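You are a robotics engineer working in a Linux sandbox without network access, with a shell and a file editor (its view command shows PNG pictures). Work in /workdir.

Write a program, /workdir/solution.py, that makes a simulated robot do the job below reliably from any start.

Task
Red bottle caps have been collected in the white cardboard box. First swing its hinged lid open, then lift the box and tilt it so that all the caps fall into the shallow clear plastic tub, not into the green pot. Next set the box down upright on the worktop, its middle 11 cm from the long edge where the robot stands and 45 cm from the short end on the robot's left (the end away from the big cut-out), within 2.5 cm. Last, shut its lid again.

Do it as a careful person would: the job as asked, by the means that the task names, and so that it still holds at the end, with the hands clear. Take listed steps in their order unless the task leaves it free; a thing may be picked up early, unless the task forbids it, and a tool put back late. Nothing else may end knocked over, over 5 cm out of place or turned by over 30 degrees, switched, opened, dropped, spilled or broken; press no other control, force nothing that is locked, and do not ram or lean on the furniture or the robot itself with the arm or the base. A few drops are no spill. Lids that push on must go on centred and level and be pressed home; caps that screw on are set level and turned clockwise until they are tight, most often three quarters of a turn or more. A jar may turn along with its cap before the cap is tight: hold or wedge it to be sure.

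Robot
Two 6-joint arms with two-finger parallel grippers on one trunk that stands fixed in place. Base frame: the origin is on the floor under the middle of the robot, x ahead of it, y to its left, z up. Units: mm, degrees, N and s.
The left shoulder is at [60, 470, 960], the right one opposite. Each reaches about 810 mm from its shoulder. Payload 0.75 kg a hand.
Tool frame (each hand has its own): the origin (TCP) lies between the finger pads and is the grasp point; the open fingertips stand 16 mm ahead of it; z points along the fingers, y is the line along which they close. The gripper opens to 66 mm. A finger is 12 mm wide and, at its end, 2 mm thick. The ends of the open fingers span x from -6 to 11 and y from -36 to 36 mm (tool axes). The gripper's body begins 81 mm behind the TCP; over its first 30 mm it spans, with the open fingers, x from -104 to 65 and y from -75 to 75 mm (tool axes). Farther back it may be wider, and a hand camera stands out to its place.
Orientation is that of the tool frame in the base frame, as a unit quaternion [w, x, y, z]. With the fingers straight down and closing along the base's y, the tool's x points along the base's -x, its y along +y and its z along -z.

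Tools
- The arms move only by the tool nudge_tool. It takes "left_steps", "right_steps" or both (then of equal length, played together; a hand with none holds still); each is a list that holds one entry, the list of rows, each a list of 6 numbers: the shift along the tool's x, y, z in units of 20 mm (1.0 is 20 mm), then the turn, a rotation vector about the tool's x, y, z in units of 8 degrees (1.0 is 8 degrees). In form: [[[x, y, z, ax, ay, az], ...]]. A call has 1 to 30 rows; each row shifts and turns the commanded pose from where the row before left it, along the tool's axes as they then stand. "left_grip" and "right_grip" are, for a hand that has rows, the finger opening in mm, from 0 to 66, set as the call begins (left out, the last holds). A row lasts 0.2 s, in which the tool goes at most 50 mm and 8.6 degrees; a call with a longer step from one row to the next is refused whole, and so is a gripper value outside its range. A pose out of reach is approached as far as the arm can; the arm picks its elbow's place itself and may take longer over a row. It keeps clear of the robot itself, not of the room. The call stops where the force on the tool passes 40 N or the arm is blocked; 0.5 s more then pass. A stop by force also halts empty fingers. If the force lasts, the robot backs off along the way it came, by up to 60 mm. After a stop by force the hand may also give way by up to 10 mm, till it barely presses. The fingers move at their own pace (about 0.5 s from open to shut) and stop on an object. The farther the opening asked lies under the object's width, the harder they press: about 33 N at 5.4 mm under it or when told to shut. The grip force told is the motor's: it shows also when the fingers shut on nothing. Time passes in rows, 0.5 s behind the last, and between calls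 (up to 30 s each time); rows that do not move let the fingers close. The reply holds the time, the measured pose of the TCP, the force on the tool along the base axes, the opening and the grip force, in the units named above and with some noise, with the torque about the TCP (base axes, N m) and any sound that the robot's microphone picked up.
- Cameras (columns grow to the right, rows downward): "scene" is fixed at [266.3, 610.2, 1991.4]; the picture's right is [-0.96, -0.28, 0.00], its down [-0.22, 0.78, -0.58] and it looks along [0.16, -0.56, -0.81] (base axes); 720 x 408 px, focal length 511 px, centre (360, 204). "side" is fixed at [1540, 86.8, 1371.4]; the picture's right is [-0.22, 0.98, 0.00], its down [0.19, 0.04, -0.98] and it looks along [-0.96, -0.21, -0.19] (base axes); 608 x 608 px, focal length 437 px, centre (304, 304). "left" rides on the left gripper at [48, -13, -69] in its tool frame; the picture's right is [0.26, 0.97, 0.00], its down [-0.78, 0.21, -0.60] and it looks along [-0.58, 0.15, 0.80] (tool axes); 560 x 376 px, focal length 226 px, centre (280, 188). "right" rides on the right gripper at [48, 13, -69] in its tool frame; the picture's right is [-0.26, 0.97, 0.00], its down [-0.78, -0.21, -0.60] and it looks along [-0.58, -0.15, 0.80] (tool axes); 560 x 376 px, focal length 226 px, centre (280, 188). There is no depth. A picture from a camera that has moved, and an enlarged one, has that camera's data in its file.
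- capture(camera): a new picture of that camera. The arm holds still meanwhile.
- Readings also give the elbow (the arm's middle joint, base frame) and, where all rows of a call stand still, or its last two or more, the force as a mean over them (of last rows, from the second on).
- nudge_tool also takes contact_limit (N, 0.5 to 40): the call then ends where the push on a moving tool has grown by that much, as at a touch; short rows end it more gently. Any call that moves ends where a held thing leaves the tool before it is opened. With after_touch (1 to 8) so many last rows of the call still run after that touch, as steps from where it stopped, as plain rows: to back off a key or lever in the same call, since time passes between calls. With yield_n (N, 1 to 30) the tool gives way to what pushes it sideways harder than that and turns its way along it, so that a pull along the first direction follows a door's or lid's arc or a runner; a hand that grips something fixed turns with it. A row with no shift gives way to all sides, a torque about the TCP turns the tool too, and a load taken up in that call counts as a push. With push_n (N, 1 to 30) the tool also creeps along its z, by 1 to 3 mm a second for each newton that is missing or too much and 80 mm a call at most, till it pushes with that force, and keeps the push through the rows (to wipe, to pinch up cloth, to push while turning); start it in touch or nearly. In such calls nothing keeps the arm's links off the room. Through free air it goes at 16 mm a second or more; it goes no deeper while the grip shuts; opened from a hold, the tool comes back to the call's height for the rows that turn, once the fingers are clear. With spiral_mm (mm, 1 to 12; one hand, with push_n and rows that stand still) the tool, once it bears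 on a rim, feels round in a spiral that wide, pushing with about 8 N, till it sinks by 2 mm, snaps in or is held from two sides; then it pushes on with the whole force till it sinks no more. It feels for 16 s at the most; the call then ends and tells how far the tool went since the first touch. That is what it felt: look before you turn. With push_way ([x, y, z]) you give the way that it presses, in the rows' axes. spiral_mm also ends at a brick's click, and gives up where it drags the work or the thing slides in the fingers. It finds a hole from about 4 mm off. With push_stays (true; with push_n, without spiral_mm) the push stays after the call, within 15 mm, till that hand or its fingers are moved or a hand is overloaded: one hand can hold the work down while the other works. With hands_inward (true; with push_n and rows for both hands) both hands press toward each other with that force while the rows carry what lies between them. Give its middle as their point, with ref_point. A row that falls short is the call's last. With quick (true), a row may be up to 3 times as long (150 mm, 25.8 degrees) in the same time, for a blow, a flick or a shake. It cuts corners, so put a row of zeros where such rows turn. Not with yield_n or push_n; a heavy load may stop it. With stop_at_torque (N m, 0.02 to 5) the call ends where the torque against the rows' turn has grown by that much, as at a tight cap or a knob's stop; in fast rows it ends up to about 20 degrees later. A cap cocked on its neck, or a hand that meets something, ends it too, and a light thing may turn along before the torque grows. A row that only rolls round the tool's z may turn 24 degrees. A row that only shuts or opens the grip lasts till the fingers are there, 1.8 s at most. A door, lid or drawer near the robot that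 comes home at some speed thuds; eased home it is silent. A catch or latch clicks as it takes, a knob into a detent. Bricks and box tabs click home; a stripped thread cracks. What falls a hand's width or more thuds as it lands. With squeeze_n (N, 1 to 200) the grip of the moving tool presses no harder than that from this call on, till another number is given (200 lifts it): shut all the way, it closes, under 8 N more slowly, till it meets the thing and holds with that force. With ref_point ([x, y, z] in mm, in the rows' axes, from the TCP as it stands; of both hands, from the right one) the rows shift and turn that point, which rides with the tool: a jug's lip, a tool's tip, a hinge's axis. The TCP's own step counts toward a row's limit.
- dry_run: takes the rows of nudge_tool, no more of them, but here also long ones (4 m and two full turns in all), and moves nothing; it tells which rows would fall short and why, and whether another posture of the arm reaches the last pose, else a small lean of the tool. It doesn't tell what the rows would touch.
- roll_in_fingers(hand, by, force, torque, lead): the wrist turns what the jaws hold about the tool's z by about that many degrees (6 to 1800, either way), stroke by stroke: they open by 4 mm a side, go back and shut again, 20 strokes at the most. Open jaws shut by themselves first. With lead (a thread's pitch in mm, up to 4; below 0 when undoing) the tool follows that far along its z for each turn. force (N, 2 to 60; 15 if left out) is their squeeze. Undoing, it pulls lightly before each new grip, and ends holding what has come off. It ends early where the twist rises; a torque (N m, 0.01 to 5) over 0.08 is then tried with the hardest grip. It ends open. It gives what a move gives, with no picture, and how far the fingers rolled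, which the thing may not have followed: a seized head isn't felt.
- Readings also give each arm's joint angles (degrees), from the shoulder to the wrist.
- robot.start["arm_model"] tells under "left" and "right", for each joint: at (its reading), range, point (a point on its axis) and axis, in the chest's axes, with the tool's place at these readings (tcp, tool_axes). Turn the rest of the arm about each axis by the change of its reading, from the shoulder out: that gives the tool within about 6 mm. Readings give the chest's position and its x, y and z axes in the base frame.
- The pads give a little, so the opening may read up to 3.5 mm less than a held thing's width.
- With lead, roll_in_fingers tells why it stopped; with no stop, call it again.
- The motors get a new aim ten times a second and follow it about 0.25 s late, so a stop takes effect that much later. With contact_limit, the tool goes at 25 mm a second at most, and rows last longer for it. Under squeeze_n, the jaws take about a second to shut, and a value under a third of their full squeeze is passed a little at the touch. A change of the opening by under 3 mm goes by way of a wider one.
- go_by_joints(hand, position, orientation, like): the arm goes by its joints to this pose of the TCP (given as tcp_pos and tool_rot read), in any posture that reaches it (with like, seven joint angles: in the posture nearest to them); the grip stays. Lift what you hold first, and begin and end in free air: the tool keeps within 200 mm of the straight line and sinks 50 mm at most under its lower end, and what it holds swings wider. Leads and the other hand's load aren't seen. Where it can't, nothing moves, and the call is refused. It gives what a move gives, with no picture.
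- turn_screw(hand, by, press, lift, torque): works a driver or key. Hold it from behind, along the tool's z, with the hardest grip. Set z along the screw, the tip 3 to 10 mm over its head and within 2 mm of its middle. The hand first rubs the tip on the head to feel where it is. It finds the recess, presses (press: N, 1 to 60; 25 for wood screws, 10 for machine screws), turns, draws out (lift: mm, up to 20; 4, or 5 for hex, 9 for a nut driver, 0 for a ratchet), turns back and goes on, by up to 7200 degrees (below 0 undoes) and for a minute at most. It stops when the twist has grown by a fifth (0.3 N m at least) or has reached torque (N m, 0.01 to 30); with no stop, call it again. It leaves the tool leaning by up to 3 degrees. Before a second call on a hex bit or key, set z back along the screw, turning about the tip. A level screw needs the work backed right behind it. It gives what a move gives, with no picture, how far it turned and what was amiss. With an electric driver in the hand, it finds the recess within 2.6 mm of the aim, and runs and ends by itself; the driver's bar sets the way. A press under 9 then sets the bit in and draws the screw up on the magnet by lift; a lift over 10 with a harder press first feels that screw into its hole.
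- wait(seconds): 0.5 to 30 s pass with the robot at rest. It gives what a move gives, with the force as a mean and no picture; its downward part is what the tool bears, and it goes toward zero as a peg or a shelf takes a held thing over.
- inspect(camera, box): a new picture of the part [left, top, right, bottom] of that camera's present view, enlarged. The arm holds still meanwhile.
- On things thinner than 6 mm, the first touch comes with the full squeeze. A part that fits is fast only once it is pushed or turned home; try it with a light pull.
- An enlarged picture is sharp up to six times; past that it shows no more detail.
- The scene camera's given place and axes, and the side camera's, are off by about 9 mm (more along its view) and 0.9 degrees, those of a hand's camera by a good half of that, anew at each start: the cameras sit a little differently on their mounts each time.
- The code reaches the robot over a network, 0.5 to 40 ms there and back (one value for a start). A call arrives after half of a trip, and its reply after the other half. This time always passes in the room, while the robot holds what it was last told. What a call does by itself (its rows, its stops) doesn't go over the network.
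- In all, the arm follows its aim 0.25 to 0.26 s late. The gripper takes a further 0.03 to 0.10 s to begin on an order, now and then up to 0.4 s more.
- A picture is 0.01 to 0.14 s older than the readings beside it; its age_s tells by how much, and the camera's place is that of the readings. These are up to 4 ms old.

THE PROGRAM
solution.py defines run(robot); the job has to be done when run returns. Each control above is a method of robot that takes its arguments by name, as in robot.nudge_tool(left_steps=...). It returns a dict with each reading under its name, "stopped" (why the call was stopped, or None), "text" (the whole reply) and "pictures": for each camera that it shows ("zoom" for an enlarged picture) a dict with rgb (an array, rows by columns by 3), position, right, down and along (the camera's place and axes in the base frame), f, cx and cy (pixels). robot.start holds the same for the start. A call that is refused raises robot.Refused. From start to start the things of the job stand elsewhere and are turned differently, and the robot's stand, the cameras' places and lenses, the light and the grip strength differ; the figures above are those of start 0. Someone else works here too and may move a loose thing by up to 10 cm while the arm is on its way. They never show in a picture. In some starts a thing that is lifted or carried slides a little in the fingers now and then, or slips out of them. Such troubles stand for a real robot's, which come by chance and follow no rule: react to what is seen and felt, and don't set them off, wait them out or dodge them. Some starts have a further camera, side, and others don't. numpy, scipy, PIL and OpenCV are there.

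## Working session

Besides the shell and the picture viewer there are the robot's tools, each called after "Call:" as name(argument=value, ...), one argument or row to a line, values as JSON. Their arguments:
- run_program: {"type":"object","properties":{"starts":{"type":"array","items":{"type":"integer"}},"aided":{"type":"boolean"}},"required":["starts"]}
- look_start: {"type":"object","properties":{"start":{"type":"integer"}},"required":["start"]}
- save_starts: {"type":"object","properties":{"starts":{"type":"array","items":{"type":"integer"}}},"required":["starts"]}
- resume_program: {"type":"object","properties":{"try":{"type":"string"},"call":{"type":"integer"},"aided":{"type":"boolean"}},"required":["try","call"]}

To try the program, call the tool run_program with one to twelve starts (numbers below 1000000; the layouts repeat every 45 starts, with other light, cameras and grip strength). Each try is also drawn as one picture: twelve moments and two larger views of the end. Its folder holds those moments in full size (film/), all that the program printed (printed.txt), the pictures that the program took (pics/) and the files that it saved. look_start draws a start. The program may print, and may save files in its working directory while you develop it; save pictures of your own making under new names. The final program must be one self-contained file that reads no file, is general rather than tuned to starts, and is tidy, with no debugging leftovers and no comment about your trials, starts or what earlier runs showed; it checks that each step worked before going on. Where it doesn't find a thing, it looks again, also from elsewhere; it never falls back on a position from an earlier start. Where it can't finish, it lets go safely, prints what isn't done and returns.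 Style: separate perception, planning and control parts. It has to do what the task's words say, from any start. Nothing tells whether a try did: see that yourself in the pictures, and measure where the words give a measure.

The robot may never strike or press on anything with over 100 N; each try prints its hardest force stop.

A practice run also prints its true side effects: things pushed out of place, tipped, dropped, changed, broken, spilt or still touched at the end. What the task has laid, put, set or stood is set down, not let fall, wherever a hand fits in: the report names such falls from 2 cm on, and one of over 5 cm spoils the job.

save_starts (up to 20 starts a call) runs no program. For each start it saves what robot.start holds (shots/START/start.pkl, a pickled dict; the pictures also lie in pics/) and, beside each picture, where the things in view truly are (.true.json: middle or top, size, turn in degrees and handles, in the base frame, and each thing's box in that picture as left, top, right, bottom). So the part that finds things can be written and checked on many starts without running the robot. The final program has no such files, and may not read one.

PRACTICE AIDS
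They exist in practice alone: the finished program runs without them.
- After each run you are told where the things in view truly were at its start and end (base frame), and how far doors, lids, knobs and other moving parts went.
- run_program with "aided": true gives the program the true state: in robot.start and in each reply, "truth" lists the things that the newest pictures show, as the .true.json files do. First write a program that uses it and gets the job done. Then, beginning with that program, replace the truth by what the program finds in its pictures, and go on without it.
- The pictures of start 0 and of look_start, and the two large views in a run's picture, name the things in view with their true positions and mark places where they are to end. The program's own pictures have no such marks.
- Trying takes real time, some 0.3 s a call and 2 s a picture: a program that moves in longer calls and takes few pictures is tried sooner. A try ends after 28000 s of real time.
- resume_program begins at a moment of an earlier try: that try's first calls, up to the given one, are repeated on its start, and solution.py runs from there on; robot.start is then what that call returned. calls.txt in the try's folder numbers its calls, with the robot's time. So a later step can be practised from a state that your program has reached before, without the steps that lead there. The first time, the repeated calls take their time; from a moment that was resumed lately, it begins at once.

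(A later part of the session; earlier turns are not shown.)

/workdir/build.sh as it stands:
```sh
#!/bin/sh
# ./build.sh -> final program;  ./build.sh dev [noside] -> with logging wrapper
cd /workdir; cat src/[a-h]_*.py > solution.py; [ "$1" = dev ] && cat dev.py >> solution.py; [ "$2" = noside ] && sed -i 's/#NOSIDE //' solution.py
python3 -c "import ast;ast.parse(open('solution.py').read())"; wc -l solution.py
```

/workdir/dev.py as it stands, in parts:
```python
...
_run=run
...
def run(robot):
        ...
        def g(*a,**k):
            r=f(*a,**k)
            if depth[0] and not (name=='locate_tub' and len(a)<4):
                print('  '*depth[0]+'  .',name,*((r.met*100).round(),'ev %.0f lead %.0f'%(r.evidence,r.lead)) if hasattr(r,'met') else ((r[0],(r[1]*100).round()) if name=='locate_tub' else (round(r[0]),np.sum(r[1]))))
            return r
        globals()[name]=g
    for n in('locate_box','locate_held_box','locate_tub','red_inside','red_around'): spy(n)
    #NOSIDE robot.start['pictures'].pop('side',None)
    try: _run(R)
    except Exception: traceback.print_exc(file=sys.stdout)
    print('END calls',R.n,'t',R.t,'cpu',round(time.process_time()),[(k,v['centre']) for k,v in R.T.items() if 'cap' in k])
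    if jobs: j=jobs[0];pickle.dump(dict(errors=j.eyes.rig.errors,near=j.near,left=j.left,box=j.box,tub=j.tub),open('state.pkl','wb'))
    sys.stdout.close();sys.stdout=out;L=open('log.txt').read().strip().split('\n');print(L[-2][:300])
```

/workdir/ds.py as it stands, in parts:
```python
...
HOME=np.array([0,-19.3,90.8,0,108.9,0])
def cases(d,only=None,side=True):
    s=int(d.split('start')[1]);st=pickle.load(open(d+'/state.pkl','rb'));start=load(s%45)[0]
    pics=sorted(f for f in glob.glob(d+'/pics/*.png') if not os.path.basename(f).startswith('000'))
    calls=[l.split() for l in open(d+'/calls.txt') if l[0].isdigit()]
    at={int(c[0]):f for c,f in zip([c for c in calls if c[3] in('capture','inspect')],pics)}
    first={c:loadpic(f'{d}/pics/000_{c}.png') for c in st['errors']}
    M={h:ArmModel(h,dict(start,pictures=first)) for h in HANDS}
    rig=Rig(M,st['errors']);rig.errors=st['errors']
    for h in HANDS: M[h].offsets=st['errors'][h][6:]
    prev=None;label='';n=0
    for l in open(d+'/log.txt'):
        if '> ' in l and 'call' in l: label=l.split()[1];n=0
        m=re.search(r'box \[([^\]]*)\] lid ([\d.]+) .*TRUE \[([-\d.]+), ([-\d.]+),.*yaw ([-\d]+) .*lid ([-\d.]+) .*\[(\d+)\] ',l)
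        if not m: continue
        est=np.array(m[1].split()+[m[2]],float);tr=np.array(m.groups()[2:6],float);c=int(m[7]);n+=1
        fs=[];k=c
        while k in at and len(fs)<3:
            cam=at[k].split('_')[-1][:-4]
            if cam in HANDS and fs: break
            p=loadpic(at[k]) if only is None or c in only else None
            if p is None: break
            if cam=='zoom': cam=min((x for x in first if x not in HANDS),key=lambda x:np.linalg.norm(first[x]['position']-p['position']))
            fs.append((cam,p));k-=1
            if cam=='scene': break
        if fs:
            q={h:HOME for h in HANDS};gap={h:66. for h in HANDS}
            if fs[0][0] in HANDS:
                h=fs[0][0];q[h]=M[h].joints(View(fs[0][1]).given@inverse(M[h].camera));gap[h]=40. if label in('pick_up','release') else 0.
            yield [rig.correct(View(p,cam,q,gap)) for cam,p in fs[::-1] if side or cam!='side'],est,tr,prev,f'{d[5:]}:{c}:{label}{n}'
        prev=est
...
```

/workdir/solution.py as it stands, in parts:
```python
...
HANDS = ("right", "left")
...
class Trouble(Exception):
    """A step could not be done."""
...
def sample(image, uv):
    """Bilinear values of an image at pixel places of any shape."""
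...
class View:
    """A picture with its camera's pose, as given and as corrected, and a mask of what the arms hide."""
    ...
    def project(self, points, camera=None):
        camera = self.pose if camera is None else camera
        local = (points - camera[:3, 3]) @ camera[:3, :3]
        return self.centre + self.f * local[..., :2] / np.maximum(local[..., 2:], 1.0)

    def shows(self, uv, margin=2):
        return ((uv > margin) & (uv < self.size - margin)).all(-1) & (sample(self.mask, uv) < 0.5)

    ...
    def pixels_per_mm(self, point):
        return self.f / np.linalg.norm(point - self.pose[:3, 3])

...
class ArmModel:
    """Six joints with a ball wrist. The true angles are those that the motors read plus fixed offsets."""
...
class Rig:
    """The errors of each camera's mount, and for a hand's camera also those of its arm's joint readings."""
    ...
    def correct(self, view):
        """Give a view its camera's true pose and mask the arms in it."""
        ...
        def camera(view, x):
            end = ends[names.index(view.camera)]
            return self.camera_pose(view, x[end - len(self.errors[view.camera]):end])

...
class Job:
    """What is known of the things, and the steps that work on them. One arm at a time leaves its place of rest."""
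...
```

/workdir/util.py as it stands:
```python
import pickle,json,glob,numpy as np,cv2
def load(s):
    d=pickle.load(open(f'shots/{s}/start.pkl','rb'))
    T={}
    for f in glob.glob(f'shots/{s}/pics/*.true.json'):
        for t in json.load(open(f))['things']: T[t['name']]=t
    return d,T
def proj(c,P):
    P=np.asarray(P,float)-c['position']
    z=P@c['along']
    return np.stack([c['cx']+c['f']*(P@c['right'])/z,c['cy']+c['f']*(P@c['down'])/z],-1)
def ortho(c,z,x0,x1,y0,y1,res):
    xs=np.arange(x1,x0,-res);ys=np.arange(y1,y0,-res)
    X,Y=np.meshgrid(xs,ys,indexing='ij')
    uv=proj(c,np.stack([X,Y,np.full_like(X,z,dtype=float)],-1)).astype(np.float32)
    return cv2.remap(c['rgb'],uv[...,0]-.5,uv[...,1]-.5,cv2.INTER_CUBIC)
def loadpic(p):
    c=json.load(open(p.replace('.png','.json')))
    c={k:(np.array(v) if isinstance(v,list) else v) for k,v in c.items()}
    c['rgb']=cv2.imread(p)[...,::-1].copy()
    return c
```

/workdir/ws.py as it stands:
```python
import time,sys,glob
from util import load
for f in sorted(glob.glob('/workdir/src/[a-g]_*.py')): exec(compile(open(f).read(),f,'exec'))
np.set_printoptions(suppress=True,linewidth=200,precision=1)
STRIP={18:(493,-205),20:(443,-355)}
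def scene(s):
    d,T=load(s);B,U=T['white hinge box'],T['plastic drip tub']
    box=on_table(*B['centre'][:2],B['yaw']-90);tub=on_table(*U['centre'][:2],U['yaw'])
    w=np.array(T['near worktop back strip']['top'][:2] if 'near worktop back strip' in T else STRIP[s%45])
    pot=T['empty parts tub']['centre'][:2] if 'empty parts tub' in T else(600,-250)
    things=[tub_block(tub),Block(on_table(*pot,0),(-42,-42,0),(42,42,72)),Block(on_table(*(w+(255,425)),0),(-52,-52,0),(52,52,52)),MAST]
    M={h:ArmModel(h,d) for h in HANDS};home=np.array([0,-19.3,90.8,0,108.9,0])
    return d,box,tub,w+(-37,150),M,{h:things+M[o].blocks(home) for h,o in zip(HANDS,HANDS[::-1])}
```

Call:
run_program(
  starts=[1001,1038,1075,1112,1149,1186,1223,1260,1297,1334],
)

```text
start 1001: the program ran to its end; ended at 180 s after 141 calls; force stops 0; side effects: none; picture: runs/027_start1001/film.png
truly, at the start (base frame, mm): white hinge box lid middle [467.0, -82.0, 1020.0], turned to -0.0 degrees (shut 0.0, open 150.0); white hinge box middle [470.0, -82.0, 969.0], turned -90.0 degrees; plastic drip tub middle [492.0, 113.0, 945.0], turned 137.0 degrees; near worktop back strip top [443.0, -355.0, 920.0], turned 90.0 degrees; empty parts tub middle [550.0, -402.0, 955.0], turned 90.0 degrees
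truly, at the end (base frame, mm): white hinge box lid middle [407.0, -198.0, 1020.0], turned to -0.0 degrees (shut 0.0, open 150.0); white hinge box middle [407.0, -201.0, 969.0], turned -165.0 degrees; plastic drip tub middle [490.0, 114.0, 945.0], turned 137.0 degrees; brush wash bottle cap middle [472.0, 97.0, 932.0], turned 46.0 degrees; brush wash bottle cap middle [447.0, 117.0, 933.0], turned 3.0 degrees; near worktop back strip top [443.0, -355.0, 920.0], turned 90.0 degrees; empty parts tub middle [550.0, -402.0, 955.0], turned 90.0 degrees
truly, parts that move: white hinge box lid turns from 0 (shut) to 150 (open) degrees: -0 at the start, -0 to 138.5 on the way, -0 at the end; pull-out oak board slides from 0 (shut) to 300 (open) mm: 0 at the start, 0 to 0 on the way, 0 at the end
Done: the caps are in the tub, and the box stands shut at its place.

start 1038: the program ran to its end; ended at 205 s after 141 calls; force stops 0; side effects: none; picture: runs/027_start1038/film.png
truly, at the start (base frame, mm): white hinge box lid middle [417.0, -21.0, 1020.0], turned to -0.0 degrees (shut 0.0, open 150.0); white hinge box middle [420.0, -21.0, 969.0], turned -90.0 degrees; plastic drip tub middle [369.0, 161.0, 945.0], turned -2.0 degrees; near worktop back strip top [393.0, -305.0, 920.0], turned 90.0 degrees; empty parts tub middle [500.0, -341.0, 955.0], turned 90.0 degrees
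truly, at the end (base frame, mm): white hinge box lid middle [354.0, -149.0, 1020.0], turned to -0.0 degrees (shut 0.0, open 150.0); white hinge box middle [357.0, -149.0, 969.0], turned -105.0 degrees; plastic drip tub middle [366.0, 161.0, 945.0], turned -3.0 degrees; brush wash bottle cap middle [393.0, 201.0, 940.0], turned -4.0 degrees; brush wash bottle cap middle [315.0, 129.0, 932.0], turned -72.0 degrees; near worktop back strip top [393.0, -305.0, 920.0], turned 90.0 degrees; empty parts tub middle [500.0, -341.0, 955.0], turned 90.0 degrees
truly, parts that move: white hinge box lid turns from 0 (shut) to 150 (open) degrees: -0 at the start, -0 to 142.3 on the way, -0 at the end; pull-out oak board slides from 0 (shut) to 300 (open) mm: 0 at the start, 0 to 0 on the way, 0 at the end
Done: the caps are in the tub, and the box stands shut at its place.

start 1075: the program ran to its end; ended at 182 s after 130 calls; force stops 0; side effects: none; picture: runs/027_start1075/film.png
truly, at the start (base frame, mm): white hinge box lid middle [467.0, -40.0, 1020.0], turned to -0.0 degrees (shut 0.0, open 150.0); white hinge box middle [470.0, -40.0, 969.0], turned -90.0 degrees; plastic drip tub middle [446.0, 154.0, 945.0], turned -87.0 degrees; near worktop back strip top [443.0, -355.0, 920.0], turned 90.0 degrees; empty parts tub middle [550.0, -360.0, 955.0], turned 90.0 degrees
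truly, at the end (base frame, mm): white hinge box lid middle [406.0, -195.0, 1020.0], turned to -0.0 degrees (shut 0.0, open 150.0); white hinge box middle [407.0, -198.0, 969.0], turned -165.0 degrees; plastic drip tub middle [440.0, 154.0, 945.0], turned -88.0 degrees; brush wash bottle cap middle [441.0, 147.0, 932.0], turned -75.0 degrees; brush wash bottle cap middle [434.0, 195.0, 932.0], turned -13.0 degrees; near worktop back strip top [443.0, -355.0, 920.0], turned 90.0 degrees; empty parts tub middle [550.0, -360.0, 955.0], turned 90.0 degrees
truly, parts that move: white hinge box lid turns from 0 (shut) to 150 (open) degrees: -0 at the start, -0 to 139.7 on the way, -0 at the end; pull-out oak board slides from 0 (shut) to 300 (open) mm: 0 at the start, 0 to 0 on the way, 0 at the end
Done: the caps are in the tub, and the box stands shut at its place.

start 1112: the program ran to its end; ended at 194 s after 140 calls; force stops 0; side effects: none; picture: runs/027_start1112/film.png
truly, at the start (base frame, mm): white hinge box lid middle [363.0, 72.0, 1020.0], turned to -0.0 degrees (shut 0.0, open 150.0); white hinge box middle [360.0, 72.0, 969.0], turned 90.0 degrees; plastic drip tub middle [459.0, 285.0, 945.0], turned -20.0 degrees; near worktop back strip top [393.0, -155.0, 920.0], turned 90.0 degrees; empty parts tub middle [470.0, -270.0, 955.0], turned 90.0 degrees; masking tape roll middle [647.0, 267.0, 957.0], turned 175.0 degrees
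truly, at the end (base frame, mm): white hinge box lid middle [357.0, -2.0, 1020.0], turned to -0.0 degrees (shut 0.0, open 150.0); white hinge box middle [354.0, -2.0, 969.0], turned 91.0 degrees; plastic drip tub middle [459.0, 285.0, 945.0], turned -20.0 degrees; brush wash bottle cap middle [420.0, 327.0, 942.0], turned -67.0 degrees; brush wash bottle cap middle [439.0, 323.0, 940.0], turned -97.0 degrees; near worktop back strip top [393.0, -155.0, 920.0], turned 90.0 degrees; empty parts tub middle [470.0, -270.0, 955.0], turned 90.0 degrees
truly, parts that move: white hinge box lid turns from 0 (shut) to 150 (open) degrees: -0 at the start, -0 to 138.6 on the way, -0 at the end
Done: the caps are in the tub, and the box stands shut at its place.

start 1149: the program ran to its end; ended at 199 s after 138 calls; force stops 0; side effects: none; picture: runs/027_start1149/film.png
truly, at the start (base frame, mm): white hinge box lid middle [393.0, -34.0, 1020.0], turned to -0.0 degrees (shut 0.0, open 150.0); white hinge box middle [396.0, -34.0, 969.0], turned -91.0 degrees; plastic drip tub middle [372.0, 190.0, 945.0], turned 58.0 degrees; near worktop back strip top [393.0, -305.0, 920.0], turned 90.0 degrees; empty parts tub middle [500.0, -363.0, 955.0], turned 90.0 degrees
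truly, at the end (base frame, mm): white hinge box lid middle [353.0, -150.0, 1020.0], turned to -0.0 degrees (shut 0.0, open 150.0); white hinge box middle [356.0, -151.0, 969.0], turned -104.0 degrees; plastic drip tub middle [370.0, 189.0, 945.0], turned 58.0 degrees; brush wash bottle cap middle [369.0, 175.0, 932.0], turned -116.0 degrees; brush wash bottle cap middle [331.0, 179.0, 932.0], turned -110.0 degrees; near worktop back strip top [393.0, -305.0, 920.0], turned 90.0 degrees; empty parts tub middle [500.0, -363.0, 955.0], turned 90.0 degrees
truly, parts that move: white hinge box lid turns from 0 (shut) to 150 (open) degrees: -0 at the start, -0 to 137.2 on the way, -0 at the end; pull-out oak board slides from 0 (shut) to 300 (open) mm: 0 at the start, 0 to 0 on the way, 0 at the end
Done: the caps are in the tub, and the box stands shut at its place.

start 1186: the program ran to its end; ended at 193 s after 143 calls; force stops 0; side effects: none; picture: runs/027_start1186/film.png
truly, at the start (base frame, mm): white hinge box lid middle [417.0, 44.0, 1020.0], turned to -0.0 degrees (shut 0.0, open 150.0); white hinge box middle [420.0, 44.0, 969.0], turned -90.0 degrees; plastic drip tub middle [433.0, 345.0, 945.0], turned -21.0 degrees; near worktop back strip top [393.0, -105.0, 920.0], turned 90.0 degrees; empty parts tub middle [500.0, -276.0, 955.0], turned 90.0 degrees; masking tape roll middle [647.0, 317.0, 957.0], turned 175.0 degrees; masking tape roll middle [650.0, 320.0, 934.0], turned 121.0 degrees
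truly, at the end (base frame, mm): white hinge box lid middle [358.0, 54.0, 1020.0], turned to -0.0 degrees (shut 0.0, open 150.0); white hinge box middle [358.0, 51.0, 969.0], turned 179.0 degrees; plastic drip tub middle [432.0, 345.0, 945.0], turned -21.0 degrees; brush wash bottle cap middle [446.0, 304.0, 932.0], turned -110.0 degrees; brush wash bottle cap middle [403.0, 354.0, 932.0], turned -1.0 degrees; near worktop back strip top [393.0, -105.0, 920.0], turned 90.0 degrees; empty parts tub middle [500.0, -276.0, 955.0], turned 90.0 degrees; masking tape roll middle [647.0, 317.0, 957.0], turned 175.0 degrees; masking tape roll middle [650.0, 320.0, 934.0], turned 121.0 degrees
truly, parts that move: white hinge box lid turns from 0 (shut) to 150 (open) degrees: -0 at the start, -0 to 150 on the way, -0 at the end; pull-out oak board slides from 0 (shut) to 300 (open) mm: 0 at the start, 0 to 0 on the way, 0 at the end
Done: the caps are in the tub, and the box stands shut at its place.

start 1223: the program ran to its end; ended at 331 s after 253 calls; force stops 0; side effects: none; picture: runs/027_start1223/film.png
truly, at the start (base frame, mm): white hinge box lid middle [544.0, 25.0, 1020.0], turned to -0.0 degrees (shut 0.0, open 150.0); white hinge box middle [544.0, 28.0, 969.0], turned 0.0 degrees; plastic drip tub middle [403.0, 253.0, 945.0], turned -118.0 degrees; near worktop back strip top [443.0, -155.0, 920.0], turned 90.0 degrees; empty parts tub middle [601.0, -270.0, 955.0], turned 90.0 degrees
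truly, at the end (base frame, mm): white hinge box lid middle [405.0, -5.0, 1020.0], turned to -0.0 degrees (shut 0.0, open 150.0); white hinge box middle [405.0, -2.0, 969.0], turned 0.0 degrees; plastic drip tub middle [402.0, 250.0, 945.0], turned -117.0 degrees; brush wash bottle cap middle [370.0, 246.0, 932.0], turned -8.0 degrees; brush wash bottle cap middle [369.0, 206.0, 932.0], turned -74.0 degrees; near worktop back strip top [443.0, -155.0, 920.0], turned 90.0 degrees; empty parts tub middle [601.0, -270.0, 955.0], turned 90.0 degrees
truly, parts that move: white hinge box lid turns from 0 (shut) to 150 (open) degrees: -0 at the start, -0 to 150 on the way, -0 at the end; pull-out oak board slides from 0 (shut) to 300 (open) mm: 0 at the start, 0 to 0 on the way, 0 at the end
Done: the caps are in the tub, and the box stands shut at its place.

start 1260: the program ran to its end; ended at 214 s after 160 calls; force stops 0; side effects: none; picture: runs/027_start1260/film.png
truly, at the start (base frame, mm): white hinge box lid middle [550.0, -2.0, 1020.0], turned to -0.0 degrees (shut 0.0, open 150.0); white hinge box middle [550.0, -5.0, 969.0], turned -179.0 degrees; plastic drip tub middle [543.0, 251.0, 945.0], turned 8.0 degrees; near worktop back strip top [543.0, -155.0, 920.0], turned 90.0 degrees; empty parts tub middle [650.0, -318.0, 955.0], turned 90.0 degrees
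truly, at the end (base frame, mm): white hinge box lid middle [507.0, 1.0, 1020.0], turned to -0.0 degrees (shut 0.0, open 150.0); white hinge box middle [507.0, -2.0, 969.0], turned -180.0 degrees; plastic drip tub middle [543.0, 252.0, 945.0], turned 8.0 degrees; brush wash bottle cap middle [575.0, 259.0, 932.0], turned 15.0 degrees; brush wash bottle cap middle [598.0, 266.0, 941.0], turned 153.0 degrees; near worktop back strip top [543.0, -155.0, 920.0], turned 90.0 degrees; empty parts tub middle [650.0, -318.0, 955.0], turned 90.0 degrees
truly, parts that move: white hinge box lid turns from 0 (shut) to 150 (open) degrees: -0 at the start, -0 to 140.1 on the way, -0 at the end; pull-out oak board slides from 0 (shut) to 300 (open) mm: 0 at the start, 0 to 0 on the way, 0 at the end
Done: the caps are in the tub, and the box stands shut at its place.

start 1297: the program ran to its end; ended at 513 s after 322 calls; force stops 0; side effects: none; picture: runs/027_start1297/film.png
truly, at the start (base frame, mm): white hinge box lid middle [417.0, -158.0, 1020.0], turned to -0.0 degrees (shut 0.0, open 150.0); white hinge box middle [420.0, -158.0, 969.0], turned -90.0 degrees; plastic drip tub middle [455.0, 112.0, 945.0], turned 75.0 degrees; near worktop back strip top [393.0, -305.0, 920.0], turned 90.0 degrees; empty parts tub middle [500.0, -478.0, 955.0], turned 90.0 degrees
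truly, at the end (base frame, mm): white hinge box lid middle [353.0, -148.0, 1020.0], turned to -0.0 degrees (shut 0.0, open 150.0); white hinge box middle [356.0, -148.0, 969.0], turned -90.0 degrees; plastic drip tub middle [455.0, 110.0, 945.0], turned 75.0 degrees; brush wash bottle cap middle [467.0, 90.0, 932.0], turned 160.0 degrees; brush wash bottle cap middle [458.0, 120.0, 940.0], turned 107.0 degrees; near worktop back strip top [393.0, -305.0, 920.0], turned 90.0 degrees; empty parts tub middle [500.0, -478.0, 955.0], turned 90.0 degrees
truly, parts that move: white hinge box lid turns from 0 (shut) to 150 (open) degrees: -0 at the start, -0 to 136.8 on the way, -0 at the end; pull-out oak board slides from 0 (shut) to 300 (open) mm: 0 at the start, 0 to 0 on the way, 0 at the end
Done: the caps are in the tub, and the box stands shut at its place.

start 1334: the program ran to its end; ended at 182 s after 137 calls; force stops 0; side effects: none; picture: runs/027_start1334/film.png
truly, at the start (base frame, mm): white hinge box lid middle [556.0, -200.0, 1020.0], turned to -0.0 degrees (shut 0.0, open 150.0); white hinge box middle [559.0, -200.0, 969.0], turned -90.0 degrees; plastic drip tub middle [392.0, 87.0, 945.0], turned 28.0 degrees; near worktop back strip top [393.0, -405.0, 920.0], turned 90.0 degrees; empty parts tub middle [639.0, -520.0, 955.0], turned 90.0 degrees
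truly, at the end (base frame, mm): white hinge box lid middle [355.0, -248.0, 1020.0], turned to -0.0 degrees (shut 0.0, open 150.0); white hinge box middle [358.0, -248.0, 969.0], turned -90.0 degrees; plastic drip tub middle [392.0, 86.0, 945.0], turned 28.0 degrees; brush wash bottle cap middle [402.0, 122.0, 932.0], turned -174.0 degrees; brush wash bottle cap middle [366.0, 35.0, 932.0], turned 0.0 degrees; near worktop back strip top [393.0, -405.0, 920.0], turned 90.0 degrees; empty parts tub middle [639.0, -520.0, 955.0], turned 90.0 degrees
truly, parts that move: white hinge box lid turns from 0 (shut) to 150 (open) degrees: -0 at the start, -0 to 135.4 on the way, -0 at the end; pull-out oak board slides from 0 (shut) to 300 (open) mm: 0 at the start, 0 to 0 on the way, 0 at the end
Done: the caps are in the tub, and the box stands shut at its place.
```

```bash
cd /workdir; cmp solution.py final_v1.py && echo same
cat > chk.py <<'E'
import numpy as np
def chk(rows):
    for s,strip,box,tub,yaw,caps in rows:
        p=np.subtract(box,strip);a=np.radians(yaw);R=np.array([[np.cos(a),np.sin(a)],[-np.sin(a),np.cos(a)]])
        print(s,'from edge',p[0]+127,'from end',604-p[1],'| off words %.0f, off mark %.0f'%(np.hypot(p[0]+17,p[1]-154),np.hypot(p[0]+53,p[1]-155)),'caps in tub',[bool((np.abs(R@np.subtract(c,tub))<(75,55)).all()) for c in caps])
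E
python3 - <<'E'
from chk import chk
chk([(1001,(443,-355),(407,-201),(490,114),137,[(472,97),(447,117)]),
(1038,(393,-305),(357,-149),(366,161),-3,[(393,201),(315,129)]),
(1075,(443,-355),(407,-198),(440,154),-88,[(441,147),(434,195)]),
(1112,(393,-155),(354,-2),(459,285),-20,[(420,327),(439,323)]),
(1149,(393,-305),(356,-151),(370,189),58,[(369,175),(331,179)]),
(1186,(393,-105),(358,51),(432,345),-21,[(446,304),(403,354)]),
(1223,(443,-155),(405,-2),(402,250),-117,[(370,246),(369,206)]),
(1260,(543,-155),(507,-2),(543,252),8,[(575,259),(598,266)]),
(1297,(393,-305),(356,-148),(455,110),75,[(467,90),(458,120)]),
(1334,(393,-405),(358,-248),(392,86),28,[(402,122),(366,35)])])
E
awk '{printf "%s:%s%s ", $1,$2,substr($4,1,1)}' runs/027_start1297/calls.txt | fold -w 4000 | awk '{n=split($0,a," "); for(i=1;i<=n;i+=8) printf "%s ", a[i]}'
```

```text
same
1001 from edge 91 from end 450 | off words 19, off mark 17 caps in tub [True, True]
1038 from edge 91 from end 448 | off words 19, off mark 17 caps in tub [True, True]
1075 from edge 91 from end 447 | off words 19, off mark 17 caps in tub [True, True]
1112 from edge 88 from end 451 | off words 22, off mark 14 caps in tub [True, True]
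1149 from edge 90 from end 450 | off words 20, off mark 16 caps in tub [True, True]
1186 from edge 92 from end 448 | off words 18, off mark 18 caps in tub [True, True]
1223 from edge 89 from end 451 | off words 21, off mark 15 caps in tub [True, True]
1260 from edge 91 from end 451 | off words 19, off mark 17 caps in tub [True, True]
1297 from edge 90 from end 447 | off words 20, off mark 16 caps in tub [True, True]
1334 from edge 92 from end 447 | off words 18, off mark 18 caps in tub [True, True]
1:0.1c 9:13.7i 17:23.6n 25:38.2c 33:54.9n 41:64.4c 49:81.2c 57:101.9n 65:111.2c 73:130.7i 81:137.0n 89:154.4n 97:171.7n 105:181.3c 113:198.5c 121:209.9c 129:227.2c 137:233.5c 145:249.2c 153:266.6c 161:282.3n 169:298.6c 177:315.6n 185:332.8c 193:341.6n 201:356.1c 209:371.7n 217:384.0c 225:402.4n 233:418.2n 241:423.9n 249:435.4i 257:447.2n 265:455.4n 273:460.2i 281:469.9i 289:479.5n 297:484.1c 305:493.3i 313:505.4i 321:512.5i 
```

View /workdir/runs/027_start1297/film.png

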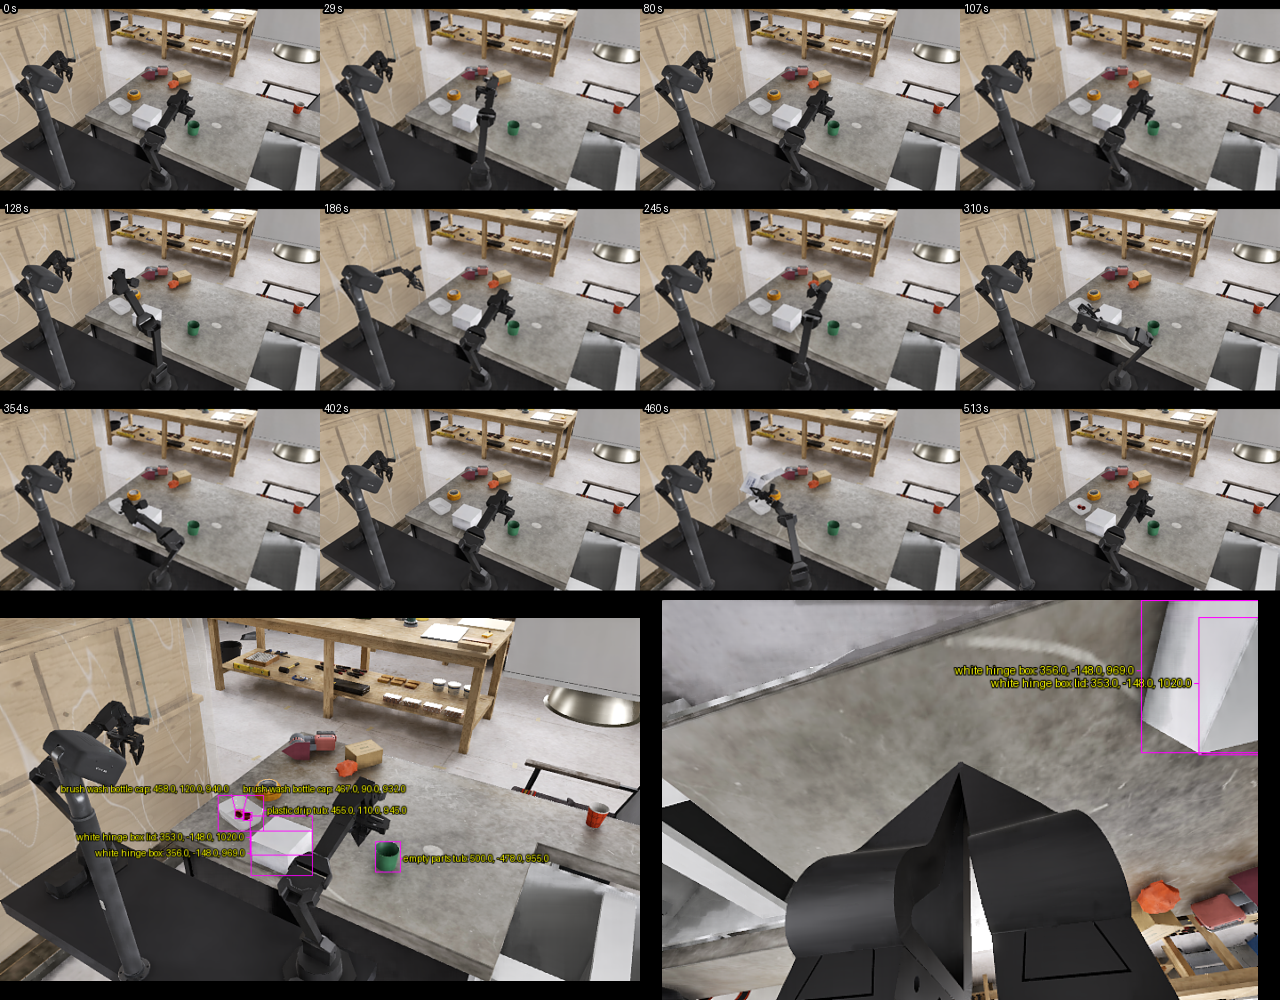

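```bash
cd /workdir && ./build.sh dev && python3 - <<'E'
s=open('/workdir/solution.py').read()
s=s.replace("    try: _run(R)\n","""    a0=Rig.adjust
    def adj(self,views,*a):
        r=a0(self,views,*a);pickle.dump((views,a),open(f'survey{R.n}.pkl','wb')) if 0 else 0
        print('ADJ',a,r[:2],[(v.camera[:2],round(100*b),round(100*t)) for v,b,t in zip(views,*r[2])],self.errors['scene']);return r
    Rig.adjust=adj
    def stop(self): raise Trouble('test ends')
    Job.open_lid=stop
    try: _run(R)
""")
open('/workdir/solution.py','w').write(s)
E
```

```text
1933 solution.py
```

Call:
run_program(
  starts=[1297],
  aided=true,
)

```text
start 1297: the program ran to its end; ended at 190 s after 108 calls; force stops 0; side effects: none; picture: runs/028_start1297/film.png
truly, at the start (base frame, mm): white hinge box lid middle [417.0, -158.0, 1020.0], turned to -0.0 degrees (shut 0.0, open 150.0); white hinge box middle [420.0, -158.0, 969.0], turned -90.0 degrees; plastic drip tub middle [455.0, 112.0, 945.0], turned 75.0 degrees; near worktop back strip top [393.0, -305.0, 920.0], turned 90.0 degrees; empty parts tub middle [500.0, -478.0, 955.0], turned 90.0 degrees
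truly, at the end (base frame, mm): white hinge box lid middle [417.0, -158.0, 1020.0], turned to -0.0 degrees (shut 0.0, open 150.0); white hinge box middle [420.0, -158.0, 969.0], turned -90.0 degrees; plastic drip tub middle [455.0, 112.0, 945.0], turned 75.0 degrees; near worktop back strip top [393.0, -305.0, 920.0], turned 90.0 degrees; empty parts tub middle [500.0, -478.0, 955.0], turned 90.0 degrees
truly, parts that move: white hinge box lid turns from 0 (shut) to 150 (open) degrees: -0 at the start, -0 to -0 on the way, -0 at the end; pull-out oak board slides from 0 (shut) to 300 (open) mm: 0 at the start, 0 to 0 on the way, 0 at the end
Not done: open the lid, pour the caps out, set the box down at its place, shut the lid, see every cap in the tub (test ends).
```

```bash
cd /workdir && cp final_v1.py solution.py; grep -v '^ *\. \|> first\|^ *\[' runs/028_start1297/log.txt | sed 's/array//g; s/  */ /g' | cut -c1-480 | head -24
```

```text
> survey call 0 t 0
 = [[ 456.3 -165.5 -3.3] [ 512.5 110.2 70.7]]
 = [[ 456.4 -166. -2.8] [ 510.9 109.6 67.4]]
ADJ (([ 456.3, -165.5, -3.3]), ([512.5, 110.2, 70.7])) (([ 428.4, -154.6, 180.7]), ([459.8, 116.3, 76.3])) [('sc', 13, 15), ('si', 26, 0), ('sc', 3, 11), ('si', 3, 1), ('ri', 53, 33), ('ri', 58, 41), ('ri', 71, 42), ('ri', 47, 28), ('ri', 61, 48), ('ri', 60, 0), ('le', 56, 47), ('le', 54, 39), ('le', 60, 18), ('le', 60, 23), ('le', 75, 0), ('le', 56, 62), ('le', 38, 50), ('le', 49, 70), ('le', 0, 50)] [-2.4 -0.4 17.8 -0. 0.1 0. ]
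 X survey: Upset the views of the scene camera do not agree
> recover call 55 t 93.4
> survey call 55 t 93.4
 = [[ 428.7 -154. 1. ] [ 459.1 114.4 76.3]]
 = [[ 428.6 -153.4 1.1] [ 458.6 114.4 76. ]]
ADJ (([ 428.7, -154. , 1. ]), ([459.1, 114.4, 76.3])) (([ 427.9, -155.3, 180.8]), ([458.7, 116.1, 76.4])) [('sc', 51, 50), ('si', 52, 0), ('sc', 52, 47), ('si', 43, 0), ('ri', 58, 31), ('ri', 66, 54), ('ri', 55, 6), ('ri', 50, 29), ('ri', 63, 0), ('ri', 50, 45), ('le', 55, 46), ('le', 54, 65), ('le', 53, 58), ('le', 55, 29), ('le', 62, 0), ('le', 55, 62), ('le', 46, 69), ('le', 49, 49), ('le', 42, 69)] [ 9.9 -7.2 -23.7 0.9 -0.3 -0.9]
 box [ 427.9 -155.3 -179.2] tub [458.7 116.1 76.4] near 271.9 left 302.1 | TRUE [420.0, -158.0, 969.0] yaw -180 tilt 0 lid -0.0 tub [455.0, 112.0]
 {'scene': ([ 9.9, -7.2, -23.7, 0.9, -0.3, -0.9]), 'right': ([ -1.7, -0.3, -10.3, -0.2, 0. , 0. , -0.7, 0.3, -0.7, 2.9, -2.2, -1.5]), 'left': ([ 6.3, -1.9, 1.9, -0.5, 0. , -0.1, 1.8, -0. , -0.2, -3. , 0.7, -0.7]), 'side': ([-2. , -3.3, 5.9, -0.6, -0.2, -0.1])} 3
> let_go call 107 t 180.3
Not done: open the lid, pour the caps out, set the box down at its place, shut the lid, see every cap in the tub (test ends).
END calls 108 t 189.5 cpu 29 []
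```

```bash
cd /workdir; awk '/^[0-9]/{if($2-p>5.5) printf "%s(+%.0f %s) ",$1,$2-p,$4; p=$2}' runs/027_start1297/calls.txt; echo; cat > t21.py <<'E'
from ds import *
def changed(a,b,middle):
    span=np.arange(-130.,131,5);uv=a.project(middle+np.array([(x,y,0) for x in span for y in span]))
    d=np.abs(cv2.GaussianBlur(a.white-b.white,(0,0),1.5));seen=a.shows(uv)&b.shows(uv)
    return [(seen&(sample(d,uv)>t)).mean() for t in(.1,.15,.25)]
R=[];Q=[]
for d in sorted(glob.glob('runs/02[03458]_*')):
    if not os.path.exists(d+'/state.pkl'): continue
    s=int(d.split('start')[1]);st=pickle.load(open(d+'/state.pkl','rb'));start,T=load(s%45)
    fs=sorted(glob.glob(d+'/pics/*_scene.png'));first={c:loadpic(f'{d}/pics/000_{c}.png') for c in st['errors']}
    M={h:ArmModel(h,dict(start,pictures=first)) for h in HANDS};rig=Rig(M,st['errors'])
    a,b=(rig.correct(View(loadpic(f),'scene',{h:HOME for h in HANDS},{h:66. for h in HANDS})) for f in(fs[1],fs[-1]))
    c=View(loadpic(fs[0]),'scene')
    for n in('white hinge box','plastic drip tub'):
        m=np.array([*T[n]['centre'][:2],960.]);R.append(changed(a,b,m))
        c=View(loadpic(fs[1]),'scene');c.white=np.roll(c.white,int(round(20*c.pixels_per_mm(m))),1);Q.append(changed(a,c,m))
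print(len(R),'still: top',(100*np.sort(R,0)[-4:].T).round(1),'\npicture shifted 20mm: least',(100*np.sort(Q,0)[:3].T).round(1))
E
python3 t21.py
```

```text
6(+7 nudge_tool) 53(+8 nudge_tool) 56(+6 nudge_tool) 66(+7 nudge_tool) 69(+6 nudge_tool) 85(+6 nudge_tool) 123(+7 nudge_tool) 126(+6 nudge_tool) 142(+7 nudge_tool) 174(+7 nudge_tool) 177(+6 nudge_tool) 181(+10 nudge_tool) 231(+7 capture) 250(+6 nudge_tool) 316(+6 nudge_tool) 
66 still: top [[0.  0.1 0.7 1.1]
 [0.  0.  0.5 1. ]
 [0.  0.  0.4 0.6]] 
picture shifted 20mm: least [[18.2 18.7 22. ]
 [11.8 12.5 14.8]
 [ 5.4  6.5  7.2]]
```

```bash
cd /workdir && ls && cat build.sh && wc -l src/*.py && diff solution.py final_v1.py && echo same
```

```text
b1.py
b2.py
build.sh
chk.py
dev.py
ds.py
e1.py
e2.py
e3.py
e4.py
e5.py
final_v1.py
g.py
lab.py
lab2.py
lg.sh
mkresume.py
pics
res.pkl
runs
score.py
sheet.py
shots
solution.py
src
start0
t1.py
t10.py
t11.py
t12.py
t13.py
t14.py
t15.py
t16.py
t17.py
t18.py
t19.py
t2.py
t20.py
t21.py
t3.py
t4.py
t5.py
t6.py
t7.py
t8.py
t9.py
tab.py
util.py
v
ws.py
#!/bin/sh
# ./build.sh -> final program;  ./build.sh dev [noside] -> with logging wrapper
cd /workdir; cat src/[a-h]_*.py > solution.py; [ "$1" = dev ] && cat dev.py >> solution.py; [ "$2" = noside ] && sed -i 's/#NOSIDE //' solution.py
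python3 -c "import ast;ast.parse(open('solution.py').read())"; wc -l solution.py
  157 src/a_head.py
  290 src/b_see.py
  168 src/c_arm.py
  284 src/c_rig.py
  190 src/d_plan.py
  114 src/e_lid.py
   64 src/e_shove.py
  133 src/f_control.py
  475 src/h_job.py
 1875 total
same
```

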